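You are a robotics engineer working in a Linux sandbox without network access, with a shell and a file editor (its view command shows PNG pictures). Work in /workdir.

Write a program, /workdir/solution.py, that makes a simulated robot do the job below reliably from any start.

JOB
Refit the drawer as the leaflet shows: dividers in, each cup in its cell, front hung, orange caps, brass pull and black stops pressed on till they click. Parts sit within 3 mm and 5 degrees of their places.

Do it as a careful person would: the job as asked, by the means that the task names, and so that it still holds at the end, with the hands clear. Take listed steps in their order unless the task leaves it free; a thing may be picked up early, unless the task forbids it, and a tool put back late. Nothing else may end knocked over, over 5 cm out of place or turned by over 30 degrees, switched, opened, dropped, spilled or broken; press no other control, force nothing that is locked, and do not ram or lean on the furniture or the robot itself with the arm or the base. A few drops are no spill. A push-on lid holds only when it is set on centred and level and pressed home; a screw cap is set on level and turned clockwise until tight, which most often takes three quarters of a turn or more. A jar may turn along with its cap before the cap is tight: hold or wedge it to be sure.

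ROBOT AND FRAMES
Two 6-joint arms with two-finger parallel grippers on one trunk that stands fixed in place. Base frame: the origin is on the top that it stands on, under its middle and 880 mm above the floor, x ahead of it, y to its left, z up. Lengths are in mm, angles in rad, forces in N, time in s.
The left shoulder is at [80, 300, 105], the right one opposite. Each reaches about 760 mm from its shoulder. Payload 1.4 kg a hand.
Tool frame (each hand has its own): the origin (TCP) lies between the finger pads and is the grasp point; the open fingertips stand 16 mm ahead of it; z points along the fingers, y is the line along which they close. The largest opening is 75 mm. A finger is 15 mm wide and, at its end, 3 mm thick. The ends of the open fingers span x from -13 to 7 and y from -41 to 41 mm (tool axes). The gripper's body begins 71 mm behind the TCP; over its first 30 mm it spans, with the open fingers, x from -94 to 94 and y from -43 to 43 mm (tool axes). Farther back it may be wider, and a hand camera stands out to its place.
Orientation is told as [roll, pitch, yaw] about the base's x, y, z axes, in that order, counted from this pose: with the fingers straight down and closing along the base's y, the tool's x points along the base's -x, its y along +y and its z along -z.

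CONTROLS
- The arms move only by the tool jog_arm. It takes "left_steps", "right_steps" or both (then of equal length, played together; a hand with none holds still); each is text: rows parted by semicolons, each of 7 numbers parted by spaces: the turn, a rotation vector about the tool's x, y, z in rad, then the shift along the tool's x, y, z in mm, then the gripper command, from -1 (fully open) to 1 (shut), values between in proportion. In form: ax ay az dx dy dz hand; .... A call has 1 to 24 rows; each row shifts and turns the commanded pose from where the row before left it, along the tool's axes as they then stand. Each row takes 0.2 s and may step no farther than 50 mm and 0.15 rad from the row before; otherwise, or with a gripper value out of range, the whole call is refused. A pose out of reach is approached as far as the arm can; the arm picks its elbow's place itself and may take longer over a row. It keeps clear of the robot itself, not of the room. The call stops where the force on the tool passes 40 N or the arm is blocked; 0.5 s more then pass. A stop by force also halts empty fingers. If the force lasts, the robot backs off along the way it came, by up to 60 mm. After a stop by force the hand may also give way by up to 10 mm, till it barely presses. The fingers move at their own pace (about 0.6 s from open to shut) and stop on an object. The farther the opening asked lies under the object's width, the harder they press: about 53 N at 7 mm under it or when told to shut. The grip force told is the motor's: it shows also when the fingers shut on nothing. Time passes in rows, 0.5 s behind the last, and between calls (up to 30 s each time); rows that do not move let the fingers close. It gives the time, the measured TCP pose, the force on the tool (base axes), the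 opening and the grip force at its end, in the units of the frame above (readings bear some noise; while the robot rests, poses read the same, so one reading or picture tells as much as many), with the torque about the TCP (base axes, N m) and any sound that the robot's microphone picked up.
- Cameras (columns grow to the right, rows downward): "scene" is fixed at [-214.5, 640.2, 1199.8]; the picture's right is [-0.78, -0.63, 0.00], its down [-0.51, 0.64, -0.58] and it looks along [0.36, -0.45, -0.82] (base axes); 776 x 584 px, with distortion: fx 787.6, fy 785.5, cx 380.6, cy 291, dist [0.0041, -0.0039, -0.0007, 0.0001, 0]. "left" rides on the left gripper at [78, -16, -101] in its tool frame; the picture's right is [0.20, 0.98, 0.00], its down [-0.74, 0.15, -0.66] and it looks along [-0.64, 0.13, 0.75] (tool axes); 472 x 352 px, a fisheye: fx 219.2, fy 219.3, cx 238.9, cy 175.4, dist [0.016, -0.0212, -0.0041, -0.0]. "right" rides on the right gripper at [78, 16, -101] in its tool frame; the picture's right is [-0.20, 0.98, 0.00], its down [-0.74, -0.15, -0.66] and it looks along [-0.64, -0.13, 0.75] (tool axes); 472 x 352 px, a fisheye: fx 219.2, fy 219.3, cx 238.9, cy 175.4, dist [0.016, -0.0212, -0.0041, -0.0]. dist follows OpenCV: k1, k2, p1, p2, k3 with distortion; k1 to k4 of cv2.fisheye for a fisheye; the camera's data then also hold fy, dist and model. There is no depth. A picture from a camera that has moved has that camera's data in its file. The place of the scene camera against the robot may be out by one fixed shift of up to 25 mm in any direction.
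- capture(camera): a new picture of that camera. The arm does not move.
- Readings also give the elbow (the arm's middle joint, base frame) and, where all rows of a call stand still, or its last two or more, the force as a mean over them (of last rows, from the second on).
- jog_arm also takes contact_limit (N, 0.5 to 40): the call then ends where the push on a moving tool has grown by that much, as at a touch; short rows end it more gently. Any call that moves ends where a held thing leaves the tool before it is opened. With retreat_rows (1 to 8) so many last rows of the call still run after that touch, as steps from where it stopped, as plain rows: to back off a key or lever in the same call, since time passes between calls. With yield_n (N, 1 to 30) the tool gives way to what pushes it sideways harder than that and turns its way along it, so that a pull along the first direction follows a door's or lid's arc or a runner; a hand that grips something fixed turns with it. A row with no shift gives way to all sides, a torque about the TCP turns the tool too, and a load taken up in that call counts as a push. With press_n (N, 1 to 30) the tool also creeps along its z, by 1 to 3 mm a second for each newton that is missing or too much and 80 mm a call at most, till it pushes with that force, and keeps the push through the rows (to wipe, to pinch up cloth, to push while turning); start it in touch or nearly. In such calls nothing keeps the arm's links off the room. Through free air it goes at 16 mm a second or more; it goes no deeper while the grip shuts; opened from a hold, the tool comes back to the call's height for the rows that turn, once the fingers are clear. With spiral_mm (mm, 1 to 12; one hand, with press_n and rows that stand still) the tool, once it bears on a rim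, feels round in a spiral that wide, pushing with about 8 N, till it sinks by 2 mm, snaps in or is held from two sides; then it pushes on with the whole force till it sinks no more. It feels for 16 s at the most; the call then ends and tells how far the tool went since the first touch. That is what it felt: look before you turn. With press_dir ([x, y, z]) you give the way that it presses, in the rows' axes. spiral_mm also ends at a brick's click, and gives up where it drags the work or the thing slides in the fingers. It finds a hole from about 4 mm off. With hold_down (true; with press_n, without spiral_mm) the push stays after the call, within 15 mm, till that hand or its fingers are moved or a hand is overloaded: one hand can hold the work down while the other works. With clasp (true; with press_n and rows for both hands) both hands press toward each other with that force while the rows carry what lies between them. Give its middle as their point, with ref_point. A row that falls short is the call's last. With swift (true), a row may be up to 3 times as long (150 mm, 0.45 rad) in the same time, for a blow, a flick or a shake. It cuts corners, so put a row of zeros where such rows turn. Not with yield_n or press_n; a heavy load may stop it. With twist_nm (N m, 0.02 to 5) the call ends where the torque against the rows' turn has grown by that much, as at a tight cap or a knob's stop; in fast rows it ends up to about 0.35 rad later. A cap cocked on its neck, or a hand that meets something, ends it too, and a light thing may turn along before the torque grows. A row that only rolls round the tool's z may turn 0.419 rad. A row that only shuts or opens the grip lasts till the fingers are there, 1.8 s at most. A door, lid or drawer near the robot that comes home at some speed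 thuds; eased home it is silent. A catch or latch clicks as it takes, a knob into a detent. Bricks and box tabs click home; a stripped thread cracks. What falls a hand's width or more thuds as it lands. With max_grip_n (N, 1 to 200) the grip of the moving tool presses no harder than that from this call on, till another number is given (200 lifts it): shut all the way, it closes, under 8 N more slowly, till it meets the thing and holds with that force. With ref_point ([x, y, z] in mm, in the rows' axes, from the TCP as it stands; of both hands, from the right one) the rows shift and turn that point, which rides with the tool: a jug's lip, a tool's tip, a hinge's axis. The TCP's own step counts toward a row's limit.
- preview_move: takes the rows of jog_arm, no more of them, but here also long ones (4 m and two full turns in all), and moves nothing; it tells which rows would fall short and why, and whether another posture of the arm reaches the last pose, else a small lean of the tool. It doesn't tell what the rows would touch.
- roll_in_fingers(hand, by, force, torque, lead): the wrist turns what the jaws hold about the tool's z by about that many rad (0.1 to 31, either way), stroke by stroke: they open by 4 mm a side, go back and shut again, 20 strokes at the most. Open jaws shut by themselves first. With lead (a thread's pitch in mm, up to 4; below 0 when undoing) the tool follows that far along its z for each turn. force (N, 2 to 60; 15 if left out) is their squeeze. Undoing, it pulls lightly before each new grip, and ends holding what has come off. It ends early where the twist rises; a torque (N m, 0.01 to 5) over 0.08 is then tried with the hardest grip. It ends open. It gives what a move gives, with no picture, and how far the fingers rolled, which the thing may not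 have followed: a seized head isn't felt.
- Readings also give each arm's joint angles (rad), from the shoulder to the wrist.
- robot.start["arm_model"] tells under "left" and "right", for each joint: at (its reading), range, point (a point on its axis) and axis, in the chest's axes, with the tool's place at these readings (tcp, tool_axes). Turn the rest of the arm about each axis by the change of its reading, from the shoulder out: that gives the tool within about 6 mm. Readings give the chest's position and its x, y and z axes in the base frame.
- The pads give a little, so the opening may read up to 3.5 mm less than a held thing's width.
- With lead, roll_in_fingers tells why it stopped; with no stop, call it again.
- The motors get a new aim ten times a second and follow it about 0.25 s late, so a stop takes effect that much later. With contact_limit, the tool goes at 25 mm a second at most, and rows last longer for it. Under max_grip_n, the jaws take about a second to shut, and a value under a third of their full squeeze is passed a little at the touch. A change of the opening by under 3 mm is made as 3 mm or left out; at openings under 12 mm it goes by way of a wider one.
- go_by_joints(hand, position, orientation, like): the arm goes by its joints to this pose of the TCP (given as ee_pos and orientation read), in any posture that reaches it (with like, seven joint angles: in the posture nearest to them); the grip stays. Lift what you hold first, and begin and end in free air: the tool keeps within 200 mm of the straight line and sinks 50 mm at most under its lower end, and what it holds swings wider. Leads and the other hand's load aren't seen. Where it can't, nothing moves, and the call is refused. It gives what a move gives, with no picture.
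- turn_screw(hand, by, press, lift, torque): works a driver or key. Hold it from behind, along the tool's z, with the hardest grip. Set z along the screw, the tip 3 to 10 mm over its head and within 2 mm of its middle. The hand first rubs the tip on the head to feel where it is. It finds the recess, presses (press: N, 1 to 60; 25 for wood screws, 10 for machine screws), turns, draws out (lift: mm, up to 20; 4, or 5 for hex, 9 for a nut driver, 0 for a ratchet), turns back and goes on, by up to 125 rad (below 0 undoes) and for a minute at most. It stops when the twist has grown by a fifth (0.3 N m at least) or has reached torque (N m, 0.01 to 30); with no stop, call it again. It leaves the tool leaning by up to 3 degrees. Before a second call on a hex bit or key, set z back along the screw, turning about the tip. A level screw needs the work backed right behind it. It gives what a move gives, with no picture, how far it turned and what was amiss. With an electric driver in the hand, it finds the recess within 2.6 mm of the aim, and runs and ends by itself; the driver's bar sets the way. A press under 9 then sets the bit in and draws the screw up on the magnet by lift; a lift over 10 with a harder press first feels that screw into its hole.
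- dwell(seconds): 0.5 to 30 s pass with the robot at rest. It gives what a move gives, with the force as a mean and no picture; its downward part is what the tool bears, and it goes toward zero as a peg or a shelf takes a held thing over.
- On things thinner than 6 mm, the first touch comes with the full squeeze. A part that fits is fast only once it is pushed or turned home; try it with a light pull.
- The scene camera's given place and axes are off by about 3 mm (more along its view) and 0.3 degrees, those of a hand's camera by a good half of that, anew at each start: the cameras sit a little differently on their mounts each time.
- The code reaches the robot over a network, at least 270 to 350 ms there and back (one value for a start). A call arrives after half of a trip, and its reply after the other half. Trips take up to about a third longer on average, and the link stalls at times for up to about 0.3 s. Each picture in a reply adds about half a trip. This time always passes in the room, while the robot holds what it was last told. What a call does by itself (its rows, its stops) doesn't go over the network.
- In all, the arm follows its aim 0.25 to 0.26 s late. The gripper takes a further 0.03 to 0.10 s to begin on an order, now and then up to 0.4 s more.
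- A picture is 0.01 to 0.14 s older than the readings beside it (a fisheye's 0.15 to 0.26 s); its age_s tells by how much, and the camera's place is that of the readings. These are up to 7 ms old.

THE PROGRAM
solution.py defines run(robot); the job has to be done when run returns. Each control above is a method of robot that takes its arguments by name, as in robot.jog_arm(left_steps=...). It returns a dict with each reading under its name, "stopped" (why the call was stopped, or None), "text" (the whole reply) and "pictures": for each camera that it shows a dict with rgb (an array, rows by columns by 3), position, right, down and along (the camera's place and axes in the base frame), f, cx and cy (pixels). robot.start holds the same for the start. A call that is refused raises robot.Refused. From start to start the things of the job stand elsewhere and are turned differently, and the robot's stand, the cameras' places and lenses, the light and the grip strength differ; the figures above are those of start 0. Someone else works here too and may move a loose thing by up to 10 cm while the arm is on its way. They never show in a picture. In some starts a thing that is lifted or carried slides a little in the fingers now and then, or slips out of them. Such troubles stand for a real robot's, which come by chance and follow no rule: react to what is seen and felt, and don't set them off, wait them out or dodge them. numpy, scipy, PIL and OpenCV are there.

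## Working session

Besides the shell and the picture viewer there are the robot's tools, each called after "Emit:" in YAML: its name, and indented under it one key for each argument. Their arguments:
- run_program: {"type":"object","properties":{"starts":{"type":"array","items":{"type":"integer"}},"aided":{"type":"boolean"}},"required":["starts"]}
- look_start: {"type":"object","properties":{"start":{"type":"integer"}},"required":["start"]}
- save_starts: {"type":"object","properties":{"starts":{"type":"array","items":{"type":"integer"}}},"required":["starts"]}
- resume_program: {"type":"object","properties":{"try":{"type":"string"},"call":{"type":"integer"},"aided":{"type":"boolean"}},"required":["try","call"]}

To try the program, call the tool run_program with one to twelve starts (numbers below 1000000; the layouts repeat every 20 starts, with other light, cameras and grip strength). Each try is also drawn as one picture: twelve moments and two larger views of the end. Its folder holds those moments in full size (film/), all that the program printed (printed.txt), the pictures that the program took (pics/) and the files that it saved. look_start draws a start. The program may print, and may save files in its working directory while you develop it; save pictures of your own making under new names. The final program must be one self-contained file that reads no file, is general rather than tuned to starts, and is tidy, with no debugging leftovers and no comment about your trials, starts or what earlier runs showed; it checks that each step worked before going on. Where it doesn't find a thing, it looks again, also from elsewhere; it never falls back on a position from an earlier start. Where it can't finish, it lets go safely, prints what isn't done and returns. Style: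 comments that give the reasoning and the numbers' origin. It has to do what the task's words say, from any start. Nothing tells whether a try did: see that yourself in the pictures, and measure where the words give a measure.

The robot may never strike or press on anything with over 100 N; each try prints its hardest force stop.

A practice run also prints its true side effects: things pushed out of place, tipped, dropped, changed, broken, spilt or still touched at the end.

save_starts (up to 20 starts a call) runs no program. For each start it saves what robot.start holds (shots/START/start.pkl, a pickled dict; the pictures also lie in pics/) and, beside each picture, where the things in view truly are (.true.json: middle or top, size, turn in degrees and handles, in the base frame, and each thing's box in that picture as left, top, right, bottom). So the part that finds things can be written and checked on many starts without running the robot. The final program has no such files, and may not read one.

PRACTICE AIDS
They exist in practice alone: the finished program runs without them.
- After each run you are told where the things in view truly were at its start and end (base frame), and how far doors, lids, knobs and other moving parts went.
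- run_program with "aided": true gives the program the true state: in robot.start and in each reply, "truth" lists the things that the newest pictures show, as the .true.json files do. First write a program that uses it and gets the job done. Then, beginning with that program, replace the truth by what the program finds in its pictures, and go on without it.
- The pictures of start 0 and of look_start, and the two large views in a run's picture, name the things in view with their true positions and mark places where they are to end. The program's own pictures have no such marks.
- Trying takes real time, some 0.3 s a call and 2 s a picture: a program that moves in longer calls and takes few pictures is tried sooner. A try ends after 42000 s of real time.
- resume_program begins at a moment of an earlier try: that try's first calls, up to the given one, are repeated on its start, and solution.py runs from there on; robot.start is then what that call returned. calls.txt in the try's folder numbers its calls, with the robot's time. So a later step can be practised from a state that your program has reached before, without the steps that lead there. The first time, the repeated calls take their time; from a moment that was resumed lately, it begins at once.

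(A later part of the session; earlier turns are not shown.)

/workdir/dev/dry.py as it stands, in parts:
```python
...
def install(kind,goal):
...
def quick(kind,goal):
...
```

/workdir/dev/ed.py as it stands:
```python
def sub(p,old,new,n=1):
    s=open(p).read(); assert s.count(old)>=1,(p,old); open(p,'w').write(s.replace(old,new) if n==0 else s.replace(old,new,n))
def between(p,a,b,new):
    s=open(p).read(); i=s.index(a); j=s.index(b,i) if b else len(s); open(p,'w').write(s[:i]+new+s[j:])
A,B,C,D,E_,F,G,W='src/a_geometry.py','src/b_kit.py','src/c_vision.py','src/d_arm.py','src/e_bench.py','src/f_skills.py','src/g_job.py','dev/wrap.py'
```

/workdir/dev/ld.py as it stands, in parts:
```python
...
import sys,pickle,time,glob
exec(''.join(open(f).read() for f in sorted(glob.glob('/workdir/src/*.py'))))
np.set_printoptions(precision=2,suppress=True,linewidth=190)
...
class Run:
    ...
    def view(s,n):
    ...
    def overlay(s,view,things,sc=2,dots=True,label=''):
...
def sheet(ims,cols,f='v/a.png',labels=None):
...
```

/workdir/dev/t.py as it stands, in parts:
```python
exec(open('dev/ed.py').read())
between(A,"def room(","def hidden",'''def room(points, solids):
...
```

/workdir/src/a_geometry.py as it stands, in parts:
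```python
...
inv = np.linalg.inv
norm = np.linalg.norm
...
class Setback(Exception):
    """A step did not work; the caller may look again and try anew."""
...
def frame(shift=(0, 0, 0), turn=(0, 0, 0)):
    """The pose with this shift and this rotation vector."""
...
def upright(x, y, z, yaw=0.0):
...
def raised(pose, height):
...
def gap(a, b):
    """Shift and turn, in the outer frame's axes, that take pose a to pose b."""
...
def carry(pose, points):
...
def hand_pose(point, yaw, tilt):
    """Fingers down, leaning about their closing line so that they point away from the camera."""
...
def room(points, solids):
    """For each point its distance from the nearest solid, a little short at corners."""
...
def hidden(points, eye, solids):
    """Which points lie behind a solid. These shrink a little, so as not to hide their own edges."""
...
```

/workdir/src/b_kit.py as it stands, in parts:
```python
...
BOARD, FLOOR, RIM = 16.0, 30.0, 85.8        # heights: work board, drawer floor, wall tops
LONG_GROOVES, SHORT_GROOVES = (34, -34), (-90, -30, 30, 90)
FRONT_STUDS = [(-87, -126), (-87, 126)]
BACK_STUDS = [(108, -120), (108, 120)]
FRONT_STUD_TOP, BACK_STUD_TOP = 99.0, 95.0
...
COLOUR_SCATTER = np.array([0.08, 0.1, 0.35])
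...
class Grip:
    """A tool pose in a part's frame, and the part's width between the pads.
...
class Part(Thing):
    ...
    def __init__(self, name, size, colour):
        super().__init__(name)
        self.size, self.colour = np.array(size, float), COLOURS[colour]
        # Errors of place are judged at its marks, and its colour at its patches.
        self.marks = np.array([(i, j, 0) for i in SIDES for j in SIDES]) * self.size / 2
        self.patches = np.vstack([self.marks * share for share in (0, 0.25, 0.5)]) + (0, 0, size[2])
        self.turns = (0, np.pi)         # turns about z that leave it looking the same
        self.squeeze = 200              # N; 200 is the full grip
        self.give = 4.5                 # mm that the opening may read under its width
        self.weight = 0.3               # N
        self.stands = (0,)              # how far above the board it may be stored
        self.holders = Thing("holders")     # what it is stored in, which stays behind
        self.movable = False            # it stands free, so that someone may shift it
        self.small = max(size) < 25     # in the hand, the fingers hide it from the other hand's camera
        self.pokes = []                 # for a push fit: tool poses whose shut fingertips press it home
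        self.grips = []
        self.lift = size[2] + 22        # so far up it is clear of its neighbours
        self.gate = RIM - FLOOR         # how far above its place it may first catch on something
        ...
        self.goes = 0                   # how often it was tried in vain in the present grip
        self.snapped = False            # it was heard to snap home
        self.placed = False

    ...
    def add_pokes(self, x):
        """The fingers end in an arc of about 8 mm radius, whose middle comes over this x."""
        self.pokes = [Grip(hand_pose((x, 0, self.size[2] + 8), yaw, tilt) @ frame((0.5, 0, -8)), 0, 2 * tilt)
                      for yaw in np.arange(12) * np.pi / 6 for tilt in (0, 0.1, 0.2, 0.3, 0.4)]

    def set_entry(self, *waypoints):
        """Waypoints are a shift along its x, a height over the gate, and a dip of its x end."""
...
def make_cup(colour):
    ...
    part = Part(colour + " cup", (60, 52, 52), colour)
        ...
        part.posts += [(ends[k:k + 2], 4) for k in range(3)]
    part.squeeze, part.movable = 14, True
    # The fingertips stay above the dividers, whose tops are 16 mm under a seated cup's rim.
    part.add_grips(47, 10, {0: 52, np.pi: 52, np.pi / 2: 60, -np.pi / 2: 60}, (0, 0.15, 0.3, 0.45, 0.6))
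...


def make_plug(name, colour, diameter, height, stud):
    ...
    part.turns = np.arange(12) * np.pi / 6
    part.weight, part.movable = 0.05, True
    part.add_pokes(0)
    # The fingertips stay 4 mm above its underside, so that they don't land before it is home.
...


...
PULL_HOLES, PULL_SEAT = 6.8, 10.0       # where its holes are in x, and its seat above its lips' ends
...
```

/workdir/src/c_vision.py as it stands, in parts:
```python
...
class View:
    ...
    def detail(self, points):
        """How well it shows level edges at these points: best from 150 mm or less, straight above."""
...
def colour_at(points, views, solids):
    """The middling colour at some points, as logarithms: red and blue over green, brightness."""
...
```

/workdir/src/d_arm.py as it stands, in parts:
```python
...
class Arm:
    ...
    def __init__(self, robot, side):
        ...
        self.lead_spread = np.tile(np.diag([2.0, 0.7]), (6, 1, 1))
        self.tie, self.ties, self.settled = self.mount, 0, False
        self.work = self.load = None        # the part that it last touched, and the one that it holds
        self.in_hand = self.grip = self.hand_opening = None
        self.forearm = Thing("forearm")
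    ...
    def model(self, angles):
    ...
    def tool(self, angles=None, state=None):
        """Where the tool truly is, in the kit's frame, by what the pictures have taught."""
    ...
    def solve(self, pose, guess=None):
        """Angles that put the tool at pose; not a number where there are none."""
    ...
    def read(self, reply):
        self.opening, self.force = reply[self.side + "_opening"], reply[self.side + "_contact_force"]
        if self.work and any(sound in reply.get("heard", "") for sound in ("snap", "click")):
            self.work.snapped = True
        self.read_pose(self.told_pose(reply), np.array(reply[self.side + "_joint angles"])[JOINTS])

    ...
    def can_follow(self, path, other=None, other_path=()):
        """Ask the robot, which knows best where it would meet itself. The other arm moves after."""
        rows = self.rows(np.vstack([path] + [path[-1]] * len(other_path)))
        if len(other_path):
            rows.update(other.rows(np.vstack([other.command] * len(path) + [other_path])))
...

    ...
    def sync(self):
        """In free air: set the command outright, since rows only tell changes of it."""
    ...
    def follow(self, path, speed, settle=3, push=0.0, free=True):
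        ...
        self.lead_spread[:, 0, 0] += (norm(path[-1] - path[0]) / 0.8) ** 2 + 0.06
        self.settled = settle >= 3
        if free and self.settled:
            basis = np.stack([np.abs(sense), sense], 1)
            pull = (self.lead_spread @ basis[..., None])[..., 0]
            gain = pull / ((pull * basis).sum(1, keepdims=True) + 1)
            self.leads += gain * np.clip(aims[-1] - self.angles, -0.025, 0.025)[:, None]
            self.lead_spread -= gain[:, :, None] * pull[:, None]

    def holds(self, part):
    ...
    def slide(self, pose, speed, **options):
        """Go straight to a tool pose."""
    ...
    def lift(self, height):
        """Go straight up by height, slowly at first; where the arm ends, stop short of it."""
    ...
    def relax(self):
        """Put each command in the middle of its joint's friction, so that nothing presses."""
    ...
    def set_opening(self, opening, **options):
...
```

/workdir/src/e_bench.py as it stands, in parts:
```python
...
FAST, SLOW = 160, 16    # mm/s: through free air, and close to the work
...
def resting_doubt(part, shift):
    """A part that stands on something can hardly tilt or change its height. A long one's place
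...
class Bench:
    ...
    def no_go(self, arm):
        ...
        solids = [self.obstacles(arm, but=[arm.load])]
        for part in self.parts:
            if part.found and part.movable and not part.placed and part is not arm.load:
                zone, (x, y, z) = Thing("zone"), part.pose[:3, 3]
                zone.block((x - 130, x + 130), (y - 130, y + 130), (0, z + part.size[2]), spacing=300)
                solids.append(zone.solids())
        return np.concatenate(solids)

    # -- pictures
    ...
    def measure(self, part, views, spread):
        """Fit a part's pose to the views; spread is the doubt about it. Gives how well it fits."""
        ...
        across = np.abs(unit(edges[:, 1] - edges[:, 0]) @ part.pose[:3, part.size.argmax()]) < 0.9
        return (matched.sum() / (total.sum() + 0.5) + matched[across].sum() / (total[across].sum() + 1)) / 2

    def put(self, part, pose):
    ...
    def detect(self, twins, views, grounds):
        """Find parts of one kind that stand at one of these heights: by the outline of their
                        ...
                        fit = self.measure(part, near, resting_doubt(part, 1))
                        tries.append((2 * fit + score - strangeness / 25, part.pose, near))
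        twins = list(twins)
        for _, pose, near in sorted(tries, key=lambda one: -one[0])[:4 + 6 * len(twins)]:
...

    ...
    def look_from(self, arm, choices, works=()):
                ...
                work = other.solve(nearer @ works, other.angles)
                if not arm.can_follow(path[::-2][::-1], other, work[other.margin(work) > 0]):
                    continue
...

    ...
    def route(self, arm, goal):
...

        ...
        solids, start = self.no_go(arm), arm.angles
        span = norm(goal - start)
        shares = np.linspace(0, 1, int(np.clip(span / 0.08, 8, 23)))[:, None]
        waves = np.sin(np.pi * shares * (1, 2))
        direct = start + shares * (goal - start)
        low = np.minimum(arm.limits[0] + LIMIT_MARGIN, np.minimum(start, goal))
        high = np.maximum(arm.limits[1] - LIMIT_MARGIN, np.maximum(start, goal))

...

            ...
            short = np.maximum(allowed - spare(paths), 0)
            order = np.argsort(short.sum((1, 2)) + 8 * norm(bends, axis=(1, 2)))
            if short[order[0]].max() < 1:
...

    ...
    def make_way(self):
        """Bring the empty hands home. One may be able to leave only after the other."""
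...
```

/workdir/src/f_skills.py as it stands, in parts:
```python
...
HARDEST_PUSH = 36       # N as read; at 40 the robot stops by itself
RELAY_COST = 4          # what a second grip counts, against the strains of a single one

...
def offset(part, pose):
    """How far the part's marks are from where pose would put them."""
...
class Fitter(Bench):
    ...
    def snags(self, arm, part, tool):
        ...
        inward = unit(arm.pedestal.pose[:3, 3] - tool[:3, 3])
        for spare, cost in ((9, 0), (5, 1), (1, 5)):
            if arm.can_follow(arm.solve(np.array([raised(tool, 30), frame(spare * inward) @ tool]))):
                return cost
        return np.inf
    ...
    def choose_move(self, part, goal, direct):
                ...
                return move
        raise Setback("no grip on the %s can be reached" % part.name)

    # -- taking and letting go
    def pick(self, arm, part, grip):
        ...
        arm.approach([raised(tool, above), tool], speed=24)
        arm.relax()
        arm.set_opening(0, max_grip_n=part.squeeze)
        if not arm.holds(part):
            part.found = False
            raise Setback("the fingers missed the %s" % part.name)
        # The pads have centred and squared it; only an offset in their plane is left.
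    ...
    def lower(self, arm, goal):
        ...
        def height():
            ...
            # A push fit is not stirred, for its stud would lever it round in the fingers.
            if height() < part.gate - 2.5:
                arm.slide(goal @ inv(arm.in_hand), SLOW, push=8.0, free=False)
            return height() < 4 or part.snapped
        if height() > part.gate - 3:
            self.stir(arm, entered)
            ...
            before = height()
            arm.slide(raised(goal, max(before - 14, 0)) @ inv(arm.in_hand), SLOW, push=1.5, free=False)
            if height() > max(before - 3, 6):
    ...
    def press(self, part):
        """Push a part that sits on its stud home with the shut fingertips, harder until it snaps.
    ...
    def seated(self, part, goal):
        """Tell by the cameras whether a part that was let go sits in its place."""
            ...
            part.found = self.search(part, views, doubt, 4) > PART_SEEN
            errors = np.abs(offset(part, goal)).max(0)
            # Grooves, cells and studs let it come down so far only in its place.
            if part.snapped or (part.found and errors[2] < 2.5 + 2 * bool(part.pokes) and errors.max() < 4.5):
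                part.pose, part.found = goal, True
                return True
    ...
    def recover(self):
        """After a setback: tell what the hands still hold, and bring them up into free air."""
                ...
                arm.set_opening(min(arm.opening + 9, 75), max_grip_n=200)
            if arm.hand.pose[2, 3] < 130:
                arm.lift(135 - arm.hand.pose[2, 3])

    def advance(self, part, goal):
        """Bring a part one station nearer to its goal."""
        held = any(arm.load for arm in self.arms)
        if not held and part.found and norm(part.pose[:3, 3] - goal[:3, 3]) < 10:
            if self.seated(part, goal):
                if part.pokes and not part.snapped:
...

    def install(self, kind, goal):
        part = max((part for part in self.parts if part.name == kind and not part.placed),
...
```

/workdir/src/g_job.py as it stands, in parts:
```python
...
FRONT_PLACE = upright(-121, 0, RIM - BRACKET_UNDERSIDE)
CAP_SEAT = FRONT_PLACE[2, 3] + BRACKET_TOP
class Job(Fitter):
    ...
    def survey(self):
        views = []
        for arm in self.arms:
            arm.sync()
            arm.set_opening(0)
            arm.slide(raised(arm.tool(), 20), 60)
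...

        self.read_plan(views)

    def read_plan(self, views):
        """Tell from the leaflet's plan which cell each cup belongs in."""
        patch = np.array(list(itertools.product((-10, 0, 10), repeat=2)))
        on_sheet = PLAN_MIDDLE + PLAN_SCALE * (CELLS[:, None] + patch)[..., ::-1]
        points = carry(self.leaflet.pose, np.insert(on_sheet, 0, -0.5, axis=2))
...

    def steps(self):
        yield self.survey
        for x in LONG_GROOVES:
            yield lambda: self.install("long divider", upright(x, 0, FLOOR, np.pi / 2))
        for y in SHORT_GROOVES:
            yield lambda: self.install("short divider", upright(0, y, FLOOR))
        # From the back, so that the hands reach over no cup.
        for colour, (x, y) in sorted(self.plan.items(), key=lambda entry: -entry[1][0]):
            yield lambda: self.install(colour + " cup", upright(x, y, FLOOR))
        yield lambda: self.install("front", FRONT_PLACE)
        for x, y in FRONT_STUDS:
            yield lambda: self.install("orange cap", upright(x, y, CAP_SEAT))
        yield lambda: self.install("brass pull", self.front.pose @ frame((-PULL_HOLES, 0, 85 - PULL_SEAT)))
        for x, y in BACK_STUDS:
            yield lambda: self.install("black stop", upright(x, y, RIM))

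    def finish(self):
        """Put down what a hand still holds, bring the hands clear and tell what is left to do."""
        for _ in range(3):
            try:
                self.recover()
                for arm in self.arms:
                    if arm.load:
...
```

```bash
cd /workdir && cat > /tmp/p1.py <<'E'
exec(open('dev/ed.py').read())
# kit
sub(B,"BACK_STUDS = [(108, -120), (108, 120)]","BACK_STUDS = [(107.2, -120), (107.2, 120)]")
sub(B,"""        self.weight = 0.3               # N
""","""        self.weight = 0.3               # N
        self.drag = 1.5                 # N that it may take to slide it down into its place
""")
sub(B,"""        self.snapped = False            # it was heard""","""        self.evidence = 0               # how many of its ends, notches and brackets were last seen
        self.snapped = False            # it was heard""")
sub(B,'''        """The fingers end in an arc of about 8 mm radius, whose middle comes over this x."""
        self.pokes = [Grip(hand_pose((x, 0, self.size[2] + 8), yaw, tilt) @ frame((0.5, 0, -8)), 0, 2 * tilt)''',
'''        """The fingers end in an arc of about 8 mm radius, whose middle comes over this x.

        A leaning hand cocks the part on its stud, where it may jam; so leaning costs much.
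        """
        self.pokes = [Grip(hand_pose((x, 0, self.size[2] + 8), yaw, tilt) @ frame((0.5, 0, -8)), 0, 30 * tilt)''')
sub(B,"""    part.squeeze, part.movable = 14, True
""","""    part.squeeze, part.movable, part.drag = 14, True, 0
""")
sub(B,"""    part.weight, part.movable = 0.05, True
""","""    part.weight, part.movable, part.give = 0.05, True, 8        # rubber squashes in the grip
""")
# arm
sub(D,"""        self.tie, self.ties, self.settled = self.mount, 0, False
""","""        self.tie, self.ties, self.settled = self.mount, 0, False
        self.popped = False                 # a push fit was heard to come loose
""")
sub(D,"""        if self.work and any(sound in reply.get("heard", "") for sound in ("snap", "click")):
            self.work.snapped = True
""","""        heard = reply.get("heard") or ""
        self.popped |= "pop" in heard
        if self.work and ("snap" in heard or "click" in heard):
            self.work.snapped = True
""")
sub(D,"""        rows = self.rows(np.vstack([path] + [path[-1]] * len(other_path)))
""","""        path = path[::-1][::len(path) // 20 + 1][::-1]      # it takes 24 rows at most
        rows = self.rows(np.vstack([path] + [path[-1]] * len(other_path)))
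""")
sub(D,"""        self.settled = settle >= 3
        if free and self.settled:
""","""        self.settled = settle >= 3
        # Lag and friction leave the hand about 10 mm off at most.
        if free and norm(gap(self.model(aims[-1]), self.model(self.angles))[:3]) > 20:
            self.relax()
            self.synced = False
            raise Setback("the %s arm is held up" % self.side)
        if free and self.settled:
""")
# bench
sub(E_,"arm.can_follow(path[::-2][::-1], other,","arm.can_follow(path, other,")
sub(E_,"""        return (matched.sum() / (total.sum() + 0.5) + matched[across].sum() / (total[across].sum() + 1)) / 2
""","""        part.evidence = matched[across].sum()
        return (matched.sum() / (total.sum() + 0.5) + part.evidence / (total[across].sum() + 1)) / 2
""")
sub(E_,"""                        tries.append((2 * fit + score - strangeness / 25, part.pose, near))
""","""                        # The fit is a share; the wrong way round, what doesn't fit may be hidden.
                        merit = 2 * fit + score + np.log1p(part.evidence) / 3 - strangeness / 25
                        tries.append((merit, part.pose, near))
""")
sub(E_,"""        span = norm(goal - start)
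        shares = np.linspace(0, 1, int(np.clip(span / 0.08, 8, 23)))[:, None]
""","""        span = norm(goal - start)
        # It is checked about every 15 mm of the fastest point's way, so that no corner is cut.
        sweep = carry(arm.tool(np.linspace(start, goal, 8)), skin)
        way = norm(np.diff(sweep, axis=0), axis=2).max(1).sum()
        shares = np.linspace(0, 1, int(way / 15) + 10)[:, None]
""")
sub(E_,"order = np.argsort(short.sum((1, 2)) + 8 * norm(bends, axis=(1, 2)))","order = np.argsort(short.mean((1, 2)) + 0.2 * norm(bends, axis=(1, 2)))")
# skills
sub(F,"""        for spare, cost in ((9, 0), (5, 1), (1, 5)):
            if arm.can_follow(arm.solve(np.array([raised(tool, 30), frame(spare * inward) @ tool]))):
""","""        for spare, cost in ((14, 0), (9, 0.7), (5, 1.5), (1, 5)):
            if arm.can_follow(arm.solve(frame(spare * inward) @ np.array([raised(tool, 35), tool]))):
""")
sub(F,"""        raise Setback("no grip on the %s can be reached" % part.name)
""","""        part.found = any(arm.load is part for arm in self.arms)     # perhaps it was mistaken
        raise Setback("no grip on the %s can be reached" % part.name)
""")
sub(F,"""        arm.relax()
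        arm.set_opening(0, max_grip_n=part.squeeze)
""","""        arm.relax()
        if arm.hand.pose[2, 3] > tool[2, 3] + 6:
            raise Setback("the fingers do not come down over the %s" % part.name)
        arm.set_opening(0, max_grip_n=part.squeeze)
""")
sub(F,"""            if height() < part.gate - 2.5:
                arm.slide(goal @ inv(arm.in_hand), SLOW, push=8.0, free=False)
            return height() < 4 or part.snapped
""","""            arm.slide(raised(goal, 2) @ inv(arm.in_hand), SLOW, push=8.0, free=False)
            return np.abs(offset(part, goal)).max() < 4 or part.snapped
""")
sub(F,"SLOW, push=1.5, free=False)","SLOW, push=part.drag, free=False)")
sub(F,"""            errors = np.abs(offset(part, goal)).max(0)
            # Grooves, cells and studs let it come down so far only in its place.
            if part.snapped or (part.found and errors[2] < 2.5 + 2 * bool(part.pokes) and errors.max() < 4.5):
""","""            errors = offset(part, goal)
            # Grooves, cells and studs let it come down so far only in its place.
            down = errors[:, 2].mean() < (4.5 if part.pokes else 2.5)
            if part.snapped or (part.found and down and np.abs(errors).max() < 4.5):
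""")
sub(F,"""            if arm.hand.pose[2, 3] < 130:
                arm.lift(135 - arm.hand.pose[2, 3])
""","""            if arm.hand.pose[2, 3] < 130 or not arm.synced:
                arm.lift(max(135 - arm.hand.pose[2, 3], 25))
""")
between(F,"    def install(self, kind, goal):",None,'''    def install(self, part, goal):
        """Bring a part to its goal. With a second grip and a press that takes three stations."""
        for _ in range(6):
            self.advance(part, goal)
            if part.placed:
                return self.secure()
        raise Setback("the %s is not in its place" % part.name)

    def secure(self):
        """After a pop one of the push fits is loose, and it is the one that snaps when pressed again."""
        if not any(arm.popped for arm in self.arms):
            return
        self.left.popped = self.right.popped = False
        for part in self.parts:
            if part.placed and part.pokes:
                part.snapped, goal = False, part.pose
                if self.seated(part, goal):
                    self.make_way()
                    self.press(part)
                else:
                    part.placed = part.known = False
                    self.persist(self.install, part, goal)
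                if part.snapped:
                    return

    def persist(self, step, *arguments):
        """Do a step. After a setback, get clear and take it up again."""
        for attempt in range(ATTEMPTS):
            try:
                if attempt:
                    self.recover()
                return step(*arguments)
            except Setback as setback:
                self.note(setback)
        raise Setback("one step failed %d times" % ATTEMPTS)

    def note(self, setback):
        print("Setback: %s." % setback)
''')
sub(F,"RELAY_COST = 4 ","ATTEMPTS = 12           # at each step of the job\nRELAY_COST = 4 ")
sub(F,'''        """Bring a part one station nearer to its goal."""
        held''','''        """Bring a part one station nearer to its goal."""
        if part.placed:
            return
        held''')
between(G,"    def steps(self):","    def finish(self):",'''    def steps(self):
        """The leaflet's order: each step is a method and its arguments."""
        def fit(kind, goal):
            spare = [part for part in self.parts if part.name == kind and not part.placed]
            return self.install, max(spare, key=lambda part: part.found), goal

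        yield self.survey,
        for x in LONG_GROOVES:
            yield fit("long divider", upright(x, 0, FLOOR, np.pi / 2))
        for y in SHORT_GROOVES:
            yield fit("short divider", upright(0, y, FLOOR))
        # From the back, so that the hands reach over no cup.
        for colour, (x, y) in sorted(self.plan.items(), key=lambda entry: -entry[1][0]):
            yield fit(colour + " cup", upright(x, y, FLOOR))
        yield fit("front", FRONT_PLACE)
        for x, y in FRONT_STUDS:
            yield fit("orange cap", upright(x, y, CAP_SEAT))
        yield fit("brass pull", FRONT_PLACE @ frame((-PULL_HOLES, 0, 85 - PULL_SEAT)))
        for x, y in BACK_STUDS:
            yield fit("black stop", upright(x, y, RIM))

''')
sub(G,"""            step()
""","""            job.persist(*step)
""")
sub(G,"""        views = []
        for arm in self.arms:
            arm.sync()
""","""        \"\"\"Find the kit and its parts with both hand cameras, and read the leaflet.\"\"\"
        views = []
        for part in self.parts:
            part.found = part.known = False
        for arm in self.arms:
            arm.sync()
""")
sub(G,"""        for part in self.parts:
            if part.found:
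                part.holders.pose = part.pose
                self.fixed.append(part.holders)

        self.read_plan(views)
""","""        self.read_plan(views)
        for part in self.parts:
            if part.found:
                part.holders.pose = part.pose
                self.fixed.append(part.holders)
""")
sub(W,"step()","job.persist(*step)")
E
python3 /tmp/p1.py && python3 mk.py dev 'range(17)' && cat dev/det.py dev/dry.py
```

```text
exec(open('/workdir/dev/ld.py').read())
for name in sys.argv[1:]:
    r=Run(name); job=r.job; views=[r.view(n) for n in list(r.looks)[:14]]; T=truth(r.dir); t=time.time()
    for a in job.arms: a.hand.pose=frame((0,0,5000)); a.forearm.pose=frame((0,0,5000))
    names=list(dict.fromkeys(p.name for p in job.parts)); line=''; F=[]; f=job.search
    job.search=lambda *a,**k: (F.append(f(*a,**k)),F[-1])[1]
    for nm in names:
        F.clear(); tw=[p for p in job.parts if p.name==nm]; job.detect(tw,views,BOARD+np.array(tw[0].stands)); ts=[P for n,P in T if n==nm]
        def err(P,part=tw[0]):
            es=[gap(Q@upright(0,0,0,tn),P)*[1,1,1,57,57,57] for Q in ts for tn in part.turns]; e=min(es,key=lambda e:norm(e[:3])+abs(e[5])/3); return e[[0,1,2,5]]
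        es=[err(p.pose) if p.found else None for p in tw]
        worst=max(norm(e[:3])+(abs(e[3])>90)*500 if e is not None else 999 for e in es)
        line+=' | %s %.1f %.2f'%(nm.split()[0][:3],worst,min(F,default=0))
        if worst>5: print('   ',nm,es)
    print(name,'%.0fs'%(time.time()-t),line,flush=True)
# dry planning run without physics: choose moves and routes
exec(open('/workdir/dev/ld.py').read())
r=Run(sys.argv[1]); job=r.job; r.at(10**6); left=list(job.parts)
for nm,P in truth(r.dir):
    p=next((p for p in left if p.name==nm),None)
    if p: left.remove(p); p.pose=P; p.found=p.known=True; p.placed=False; p.holders.pose=P; job.fixed.append(p.holders)
for a in job.arms: a.home=a.solve(hand_pose((0, 300 * a.sign, 160), 0, 0.1)); a.angles=a.command=a.home; a.update_bodies()
def put(a,q): a.angles=a.command=q; a.update_bodies()
def install(kind,goal):
    part = next(part for part in job.parts if part.name == kind and not part.placed)
    while not part.placed:
        t=time.time(); arm,g,pose,final=job.choose_move(part,goal,True); grip,width=g.pose,g.width; t1=time.time()-t
        line='%s %s pick %s place %s %s'%(arm.side[0],kind,showp(part.pose@grip@DOWN),showp(pose@grip@DOWN),'' if final else 'RELAY')
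        arm.opening=width; put(arm,arm.solve(raised(part.pose,part.lift)@grip)); arm.load=part; arm.in_hand=inv(grip); arm.update_bodies()
        q=arm.solve((pose@part.entry[0] if final else raised(pose,part.lift))@grip); ok=[job.route(arm,q) is not None for _ in range(3)]; put(arm,q)
        print(line,ok,'%.0fs %.0fs'%(t1,time.time()-t),flush=True)
        arm.load=None; put(arm,arm.home); part.pose=pose; part.placed=final
def quick(kind,goal):
    part = next(part for part in job.parts if part.name == kind and not part.placed); part.pose=goal; part.placed=True
job.plan=dict(blue=(68.5, 0), red=(0, 60), yellow=(0, -60), white=(-68.5, 0))
job.install=install
for i,s in enumerate(job.steps()):
    if i>int(sys.argv[2]): s()
    elif i:
        job.install=quick; s(); job.install=install
```

```bash
cd /workdir && python3 - <<'E'
exec(open('dev/ed.py').read())
sub('dev/dry.py',"def install(kind,goal):\n    part = next(part for part in job.parts if part.name == kind and not part.placed)\n","def install(part,goal):\n    kind=part.name\n")
sub('dev/dry.py',"def quick(kind,goal):\n    part = next(part for part in job.parts if part.name == kind and not part.placed); ","def quick(part,goal):\n    ")
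between('dev/dry.py',"job.install=install\n",None,"""for i,s in enumerate(job.steps()):
    if i>int(sys.argv[2]): install(*s[1:])
    elif i: quick(*s[1:])
""")
E
export OMP_NUM_THREADS=1; (timeout 550 python3 dev/det.py 025_start64 025_start62 025_start66 025_start69 025_start70 025_start73 > /tmp/a.txt 2>&1 &) ; timeout 550 python3 dev/dry.py 025_start63 9 2>&1 | cut -c1-200; sleep 20; cat /tmp/a.txt
```

```text
r white cup pick [ 404.  -326.    72.6] [  0.  -17.2   0. ] place [225.5   0.   86.6] [  0.  -17.2   0. ]  [True, True, True] 0s 1s
r front pick [ 340.  -410.5   94. ] [ 0.  -8.6  0. ] place [ 339.5 -383.3   94. ] [  0.   -8.6 -99.8] RELAY [True, True, True] 17s 17s
r front pick [ 339.5 -383.3   94. ] [ 0.  -0.  80.2] place [176.   0. 107.] [ 0. -0. 90.]  [True, True, True] 0s 6s
r orange cap pick [ 250.  -213.    36.5] [ 0. -0.  0.] place [ 210.  -126.   109.1] [ 0. -0. 30.]  [True, True, True] 0s 1s
r orange cap pick [ 250.  -259.    36.5] [ 0. -0. 90.] place [114.8 -50.6  20.5] [ 0.  -0.  95.8] RELAY [True, True, True] 18s 19s
l orange cap pick [114.8 -50.6  20.5] [   0.    -0.  -114.2] place [210.  126.  109.1] [ -0.  -0. -30.]  [True, True, True] 0s 1s
r brass pull pick [ 183.  -293.3   38.9] [ 0.  -8.6 90. ] place [169.2  -1.3 120.9] [ 0.  -8.6 90. ]  [True, True, True] 17s 17s
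r black stop pick [ 255.4 -299.4   36.4] [ 0.  -8.6 14. ] place [ 403.4 -121.4  106.2] [ 0.  -8.6 60. ]  [True, True, True] 0s 1s
r black stop pick [ 193.  -213.    36.5] [ -0.   0. -30.] place [  99.1 -108.6   20.5] [  0.   -0.  175.6] RELAY [True, True, True] 17s 19s
l black stop pick [  99.3 -105.4   20. ] [  0.  -17.2 -94.4] place [402.6 122.8 105.8] [ -0.  -17.2 -60. ]  [True, True, True] 0s 1s
025_start64 48s  | fro 1.6 0.41 | lon 1.9 0.52 | sho 1.4 0.50 | red 0.6 0.53 | blu 0.3 0.48 | yel 0.6 0.55 | whi 1.3 0.51 | bra 0.5 0.52 | ora 0.5 0.55 | bla 0.4 0.59
    black stop [array([-37.81,  96.96,  -0.93,  -0.09]), array([ 0.07, -0.31,  0.18,  0.  ])]
025_start62 49s  | fro 0.9 0.32 | lon 2.0 0.46 | sho 1.2 0.44 | red 0.8 0.41 | blu 1.3 0.34 | yel 1.0 0.43 | whi 1.6 0.33 | bra 0.6 0.47 | ora 0.6 0.49 | bla 104.1 0.49
```

```bash
cd /workdir && sleep 200; cat /tmp/a.txt | tail -n 6; python3 mk.py dev 'range(17)'
```

```text
025_start62 49s  | fro 0.9 0.32 | lon 2.0 0.46 | sho 1.2 0.44 | red 0.8 0.41 | blu 1.3 0.34 | yel 1.0 0.43 | whi 1.6 0.33 | bra 0.6 0.47 | ora 0.6 0.49 | bla 104.1 0.49
    long divider [array([   5.07, -148.11,   -0.08,   -0.04]), array([-0.56,  0.58,  0.06, -0.06])]
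    short divider [array([55.33, 74.21, -0.53, -0.17]), array([ 0.07,  0.23, -0.05, -0.16]), array([ 0.04,  0.41,  0.21, -0.13]), array([ 0.02,  0.11, -0.08, -0.09])]
025_start66 57s  | fro 1.8 0.51 | lon 148.2 0.35 | sho 92.6 0.36 | red 0.6 0.57 | blu 0.6 0.50 | yel 0.3 0.55 | whi 0.7 0.49 | bra 0.5 0.55 | ora 0.4 0.61 | bla 0.4 0.66
025_start69 59s  | fro 1.3 0.37 | lon 1.9 0.54 | sho 0.8 0.52 | red 1.1 0.45 | blu 1.1 0.40 | yel 1.5 0.42 | whi 1.5 0.37 | bra 0.8 0.46 | ora 0.8 0.54 | bla 1.0 0.55
025_start70 52s  | fro 1.2 0.51 | lon 1.6 0.52 | sho 1.2 0.55 | red 0.7 0.56 | blu 0.4 0.53 | yel 0.7 0.58 | whi 1.4 0.53 | bra 0.4 0.55 | ora 0.7 0.59 | bla 0.5 0.66
```

```bash
cd /workdir && grep "DETECT\|SETBACK" runs/025_start66/out.txt | sed -E 's/ +/ /g' | cut -c1-260 | head -20; grep " look " runs/025_start66/out.txt | head -16 | cut -c1-120
```

```text
[51 86s] DETECT front [ 339.4 -411. 17.5] [ 0.1 0.1 89.9]
[51 86s] DETECT long divider [329.7 408.1 15.8] [-0.9 0.4 -0.1] [329.5 371.7 16. ] [ 0.3 0.3 -0.1]
[51 86s] DETECT short divider [285.1 297.2 15.9] [-0.2 0.2 -0.2] [285.1 334.4 16.1] [-0.1 0.3 -0.1] [285. 260. 15.8] [-0.2 -0. -0.1] [285. 223. 15.9] [-0.4 0.1 0. ]
[51 86s] DETECT red cup [ 315.5 -309. 16.4] [ 0.1 -0.7 -0.3]
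[51 86s] DETECT blue cup [ 315.4 -227.2 16.4] [ 0. -0.4 -0.1]
[51 86s] DETECT yellow cup [ 406.9 -244.2 15.8] [ 0. -0.1 -0.2]
[51 86s] DETECT white cup [ 406.6 -326.2 16.6] [-0. 0. 0.3]
[51 86s] DETECT brass pull [ 182.8 -292.1 22.5] [-0.2 0. 0.1]
[51 86s] DETECT orange cap [ 255. -199.4 16.1] [ 0. 0. -0.] [ 249.9 -259. 16.2] [ 0. -0. -0.]
[51 86s] DETECT black stop [ 249.8 -306.2 16.3] [ 0. -0. -0.] [ 179.8 -210.1 16.3] [0. 0. 0.]
[604 1180s] SETBACK the right arm stopped: stopped in row 4 (right hand): the force on the tool passed its limit at 41 N (the readings are from after the stop); the commanded pose is now the measured one
[5 10s] look l [0.48] 1 innov [ 1.95  0.98 -1.19  7.91 21.36 27.44]
[8 15s] look l [0.56] 1 innov [-3.27 -0.36 -2.76  6.14 -8.95  5.08]
[11 20s] look l [0.45] 1 innov [-0.31  0.1  -0.43 -3.33 -2.76 -2.48]
[14 24s] look l [0.43] 1 innov [-0.34 -0.11  0.2   1.25  0.13  1.8 ]
[17 29s] look l [0.46] 1 innov [-1.75 -0.16 -0.1   0.55 -4.37  0.09]
[21 37s] look l [0.46] 1 innov [ 0.32 -1.22 -0.56 -2.13 -6.5   2.26]
[24 42s] look l [0.46] 1 innov [ 0.61 -0.7  -0.04  1.91 -2.16  2.06]
[31 56s] look r [0.47] 1 innov [ -0.8   -2.26  -3.17  32.51  12.95 -34.93]
[34 61s] look r [0.55] 1 innov [-4.18  0.19 -2.3   0.3  -2.59 -2.84]
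[37 66s] look r [0.47] 1 innov [-4.01  2.52 -1.05 -2.64 -6.19  1.  ]
[40 70s] look r [0.34] 1 innov [-0.62 -0.12 -0.46  2.31  0.95  3.16]
[43 74s] look r [0.35] 1 innov [-0.88  0.76  1.07 -3.34 -7.55  0.54]
[46 78s] look r [0.38] 1 innov [-0.54  0.21 -0.78  2.92  1.46 -4.37]
[49 83s] look r [0.43] 1 innov [-0.35  0.23 -0.38  1.06 -3.09 -2.27]
[57 124s]  look l [0.63] 1 innov [ 0.82 -1.18  0.14  3.11 -5.57 -2.02]
[64 142s]  look l [0.56] 1 innov [ 0.39  0.26 -0.25  0.48 -3.76 -0.49]
```

```bash
cd /workdir && cat > /tmp/p2.py <<'E'
exec(open('dev/ed.py').read())
between(E_,"                for flip in (0, np.pi) if len(part.turns) == 1 else (0,):","        twins = list(twins)",'''                ways = []
                for flip in (0, np.pi) if len(part.turns) == 1 else (0,):
                    part.pose = upright(x, y, ground, yaw + flip)
                    patches = carry(part.pose, part.patches)
                    near = [view for view in views if view.detail(patches).mean() > 0.15]
                    strangeness = norm((colour_at(patches, near, solids) - part.colour) / COLOUR_SCATTER)
                    borne = room(carry(part.pose, part.marks * (0.5, 0.5, 0)), solids).max() < max(part.stands) + 1
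                    if strangeness < 3.5 and borne and room(patches, solids).min() > 0:
                        self.measure(part, near, resting_doubt(part, 4))
                        fit = self.measure(part, near, resting_doubt(part, 1))
                        ways.append((part.evidence, 2 * fit + score - strangeness / 25, part.pose, near))
                # Which way round it stands is told by the count of its edges that are found, not by
                # their share: the wrong way round, those that don't fit may be hidden.
                tries += [way[1:] for way in sorted(ways, key=lambda way: -way[0])[:1]]
''')
E
python3 /tmp/p2.py; cat > dev/det2.py <<'E'
src=open('/workdir/dev/ld.py').read().replace("sorted(glob.glob('/workdir/src/*.py'))))","sorted(glob.glob('/workdir/src/*.py'))).replace('        twins = list(twins)\\n','        twins = list(twins); self.tries = tries\\n'))")
exec(src)
for name in sys.argv[1:]:
    r=Run(name); job=r.job; views=[r.view(n) for n in list(r.looks)[:14]]; t=time.time()
    T=[(p.name,d[0]) for p,d in zip(job.parts,pickle.loads(r.states[1])['parts'])]
    for a in job.arms: a.hand.pose=frame((0,0,5000)); a.forearm.pose=frame((0,0,5000))
    names=list(dict.fromkeys(p.name for p in job.parts)); line=''
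    for nm in names:
        tw=[p for p in job.parts if p.name==nm]; job.detect(tw,views,BOARD+np.array(tw[0].stands)); ts=[P for n,P in T if n==nm]
        if nm=='front': ts=[upright(43,-410.5,18,np.pi/2)]
        def which(P,part=tw[0]):
            for i,Q in enumerate(ts):
                for tn in part.turns:
                    e=gap(Q@upright(0,0,0,tn),P)
                    if norm(e[:3])<14 and abs(e[5])<.3: return i
        good=[max([m for m,P,_ in job.tries if which(P)==i],default=-9) for i in range(len(ts))]
        bad=max([m for m,P,_ in job.tries if which(P) is None and min(norm(P[:3,3]-Q[:3,3]) for Q in ts)>14],default=0)
        ok=all(p.found and which(p.pose) is not None for p in tw)
        line+=' | %s %.2f/%.2f%s'%(nm.split()[0][:3],min(good),bad,'' if ok else ' WRONG')
    print(name[-2:],line,flush=True)
E
export OMP_NUM_THREADS=1; (timeout 560 python3 dev/det2.py 025_start6{2,3,4,5,6,7} > /tmp/a.txt 2>&1 &) ; timeout 560 python3 dev/det2.py 025_start{68,69,70,71,72,73} 2>&1 | cut -c1-200; sleep 10; cat /tmp/a.txt
```

```text
68  | fro 1.45/0.59 | lon 1.42/1.37 | sho 1.61/1.25 | red 1.79/0.88 | blu 1.76/0.00 | yel 1.69/0.00 | whi 1.55/0.70 | bra 1.66/0.00 | ora 1.67/0.00 | bla 1.77/0.72
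69  | fro 1.13/0.59 | lon 1.50/1.39 | sho 1.60/0.95 | red 1.59/0.00 | blu 1.49/0.00 | yel 1.37/0.00 | whi 1.32/0.54 | bra 1.45/0.66 | ora 1.64/0.00 | bla 1.53/0.47
70  | fro 1.45/0.60 | lon 1.42/1.47 | sho 1.72/1.15 | red 1.73/0.00 | blu 1.77/0.00 | yel 1.59/0.76 | whi 1.65/0.74 | bra 1.65/0.84 | ora 1.74/0.00 | bla 1.80/0.63
71  | fro 1.59/0.75 | lon 1.19/1.25 | sho 1.57/1.07 | red 1.84/0.00 | blu 1.79/0.00 | yel 1.79/0.00 | whi 1.58/0.76 | bra 1.79/0.00 | ora 1.81/0.00 | bla 1.96/0.59
72  | fro 1.02/0.67 | lon 1.33/1.29 | sho 1.47/1.18 | red 1.44/0.00 | blu 1.36/0.62 | yel 1.20/0.76 | whi 1.18/0.62 | bra 1.43/0.75 | ora 1.42/0.00 | bla 1.30/0.58
73  | fro 1.53/0.67 | lon 1.14/1.10 | sho 1.41/1.04 | red 1.69/0.00 | blu 1.57/0.00 | yel 1.62/0.71 | whi 1.37/0.67 | bra 1.67/0.83 | ora 1.66/0.00 | bla 1.71/0.58
62  | fro 1.04/0.60 | lon 1.34/1.23 | sho 1.40/1.15 | red 1.48/0.00 | blu 1.34/0.62 | yel 1.40/0.00 | whi 1.26/0.69 | bra 1.46/0.00 | ora 1.53/0.00 | bla 1.46/0.70
63  | fro 1.43/0.65 | lon 1.28/1.23 | sho 1.34/1.22 | red 1.87/0.88 | blu 1.79/0.00 | yel 1.66/0.00 | whi 1.60/0.75 | bra 1.65/0.59 | ora 1.72/0.00 | bla 1.74/0.47
64  | fro 1.04/0.00 | lon 1.46/1.34 | sho 1.52/1.35 | red 1.67/0.00 | blu 1.65/0.00 | yel 1.71/0.90 | whi 1.58/0.93 | bra 1.50/0.00 | ora 1.66/0.00 | bla 1.70/0.51
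65  | fro 1.17/0.66 | lon 1.25/1.21 | sho 1.48/1.08 | red 1.60/0.00 | blu 1.47/0.67 | yel 1.35/0.64 | whi 1.43/0.65 | bra 1.44/0.00 | ora 1.60/0.00 | bla 1.54/0.73
66  | fro 1.56/0.87 | lon 1.00/1.33 | sho 1.64/1.13 | red 1.80/0.00 | blu 1.72/0.80 | yel 1.61/0.82 | whi 1.58/0.77 | bra 1.66/0.00 | ora 1.78/0.00 | bla 1.87/0.52
```

```bash
cd /workdir && cat > dev/det3.py <<'E'
src=open('/workdir/dev/ld.py').read().replace("sorted(glob.glob('/workdir/src/*.py'))))","sorted(glob.glob('/workdir/src/*.py'))).replace('        twins = list(twins)\\n','        twins = list(twins); self.tries = tries\\n'))")
exec(src)
for name in sys.argv[1:]:
    r=Run(name); job=r.job; views=[r.view(n) for n in list(r.looks)[:14]]; t=time.time()
    for a in job.arms: a.hand.pose=frame((0,0,5000)); a.forearm.pose=frame((0,0,5000))
    for nm in ('long divider','short divider'):
        tw=[p for p in job.parts if p.name==nm]; job.detect(tw,views,BOARD+np.array(tw[0].stands))
        print(name[-2:],nm[0],' '.join('%.2f(%.0f,%.0f)'%(m,*(P[:2,3]+(297,0))) for m,P,_ in sorted(job.tries,key=lambda o:-o[0])[:9]),'->',[tuple(np.round(p.pose[:2,3]+(297,0)).astype(int).tolist()) for p in tw],flush=True)
E
export OMP_NUM_THREADS=1; (timeout 560 python3 dev/det3.py 025_start6{3,5,6} > /tmp/a.txt 2>&1 &) ; timeout 560 python3 dev/det3.py 025_start{70,71,73} 2>&1 | cut -c1-250; sleep 10; cat /tmp/a.txt
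```

```text
70 l 1.71(329,371) 1.47(269,371) 1.44(389,371) 1.41(329,407) 1.20(269,407) 1.19(389,407) 1.19(389,407) 1.09(215,260) 1.09(234,296) -> [(329, 407), (329, 371)]
70 s 1.80(284,260) 1.73(284,296) 1.73(284,333) 1.73(285,223) 1.18(318,407) 1.12(311,407) 0.92(183,-23) 0.91(183,-33) 0.88(314,389) -> [(285, 223), (284, 333), (284, 296), (284, 260)]
71 l 1.47(329,372) 1.25(269,372) 1.23(389,372) 1.19(328,409) 0.99(234,260) 0.99(335,223) 0.97(335,223) 0.95(388,409) 0.95(234,260) -> [(328, 409), (329, 372)]
71 s 1.75(284,260) 1.70(285,223) 1.67(284,297) 1.57(284,335) 1.06(304,401) 1.06(304,401) 1.02(290,401) 0.98(351,402) 0.73(182,-6) -> [(284, 335), (284, 297), (285, 223), (284, 260)]
73 l 1.31(329,372) 1.14(330,408) 1.10(389,372) 1.10(269,371) 0.95(270,408) 0.92(389,409) 0.89(335,223) 0.88(335,223) 0.83(269,223) -> [(330, 408), (329, 372)]
73 s 1.55(285,223) 1.48(285,259) 1.44(285,297) 1.42(284,334) 1.04(348,408) 0.81(182,-6) 0.76(182,7) 0.76(181,57) 0.76(182,18) -> [(284, 334), (285, 297), (285, 260), (285, 223)]
63 l 1.37(328,371) 1.30(328,407) 1.23(388,371) 1.22(268,371) 1.18(388,407) 1.12(268,407) 0.87(232,297) 0.85(233,333) 0.84(233,333) -> [(328, 407), (328, 371)]
63 s 1.47(285,260) 1.40(285,223) 1.38(284,297) 1.35(286,334) 1.21(325,407) 0.94(180,-46) 0.91(181,-50) 0.85(181,-7) 0.74(286,274) -> [(285, 334), (285, 297), (285, 223), (285, 260)]
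65 l 1.41(329,371) 1.25(329,407) 1.21(269,370) 1.20(388,371) 1.11(269,407) 0.95(335,223) 0.93(336,223) 0.91(335,259) 0.90(235,259) -> [(329, 407), (329, 371)]
65 s 1.70(284,260) 1.66(285,223) 1.58(284,296) 1.49(284,333) 1.14(349,401) 0.78(283,236) 0.78(284,279) 0.77(201,0) 0.73(181,-3) -> [(284, 333), (284, 296), (285, 223), (284, 260)]
66 l 1.57(329,372) 1.33(269,372) 1.32(389,372) 0.98(335,223) 0.97(234,334) 0.96(335,223) 0.95(234,334) 0.93(354,402) 0.91(335,260) -> [(335, 223), (329, 372)]
66 s 1.79(285,260) 1.69(285,334) 1.64(285,297) 1.13(346,402) 1.11(340,402) 1.03(324,401) 0.98(294,402) 0.97(198,17) 0.86(198,-20) -> [(347, 408), (285, 297), (285, 334), (285, 260)]
```

```bash
cd /workdir && cat > /tmp/v.py <<'E'
exec(open('/workdir/dev/ld.py').read())
r=Run('025_start66'); job=r.job; ns=list(r.looks)[:7]
p=job.parts[1]; p.pose=upright(33,408,16)
ims=[]
for n in ns[1:]:
    v=r.view(n); print(n,v.pose[:3,3]+(297,0,0),v.detail(carry(p.pose,p.patches)).mean())
    ims.append(r.overlay(v,[],sc=1))
sheet(ims,3,labels=ns[1:])
E
python3 /tmp/v.py
```

```text
8 [181.62  80.77 235.98] 0.17130439680941367
11 [237.94 366.26 258.7 ] 0.5646306912733794
14 [321.6  391.29 256.34] 0.6728643844368493
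17 [383.96 304.43 300.88] 0.47408013305760727
21 [100.17 329.08 253.75] 0.3122955956202897
24 [117.01 189.06 269.19] 0.23483833117708752
```

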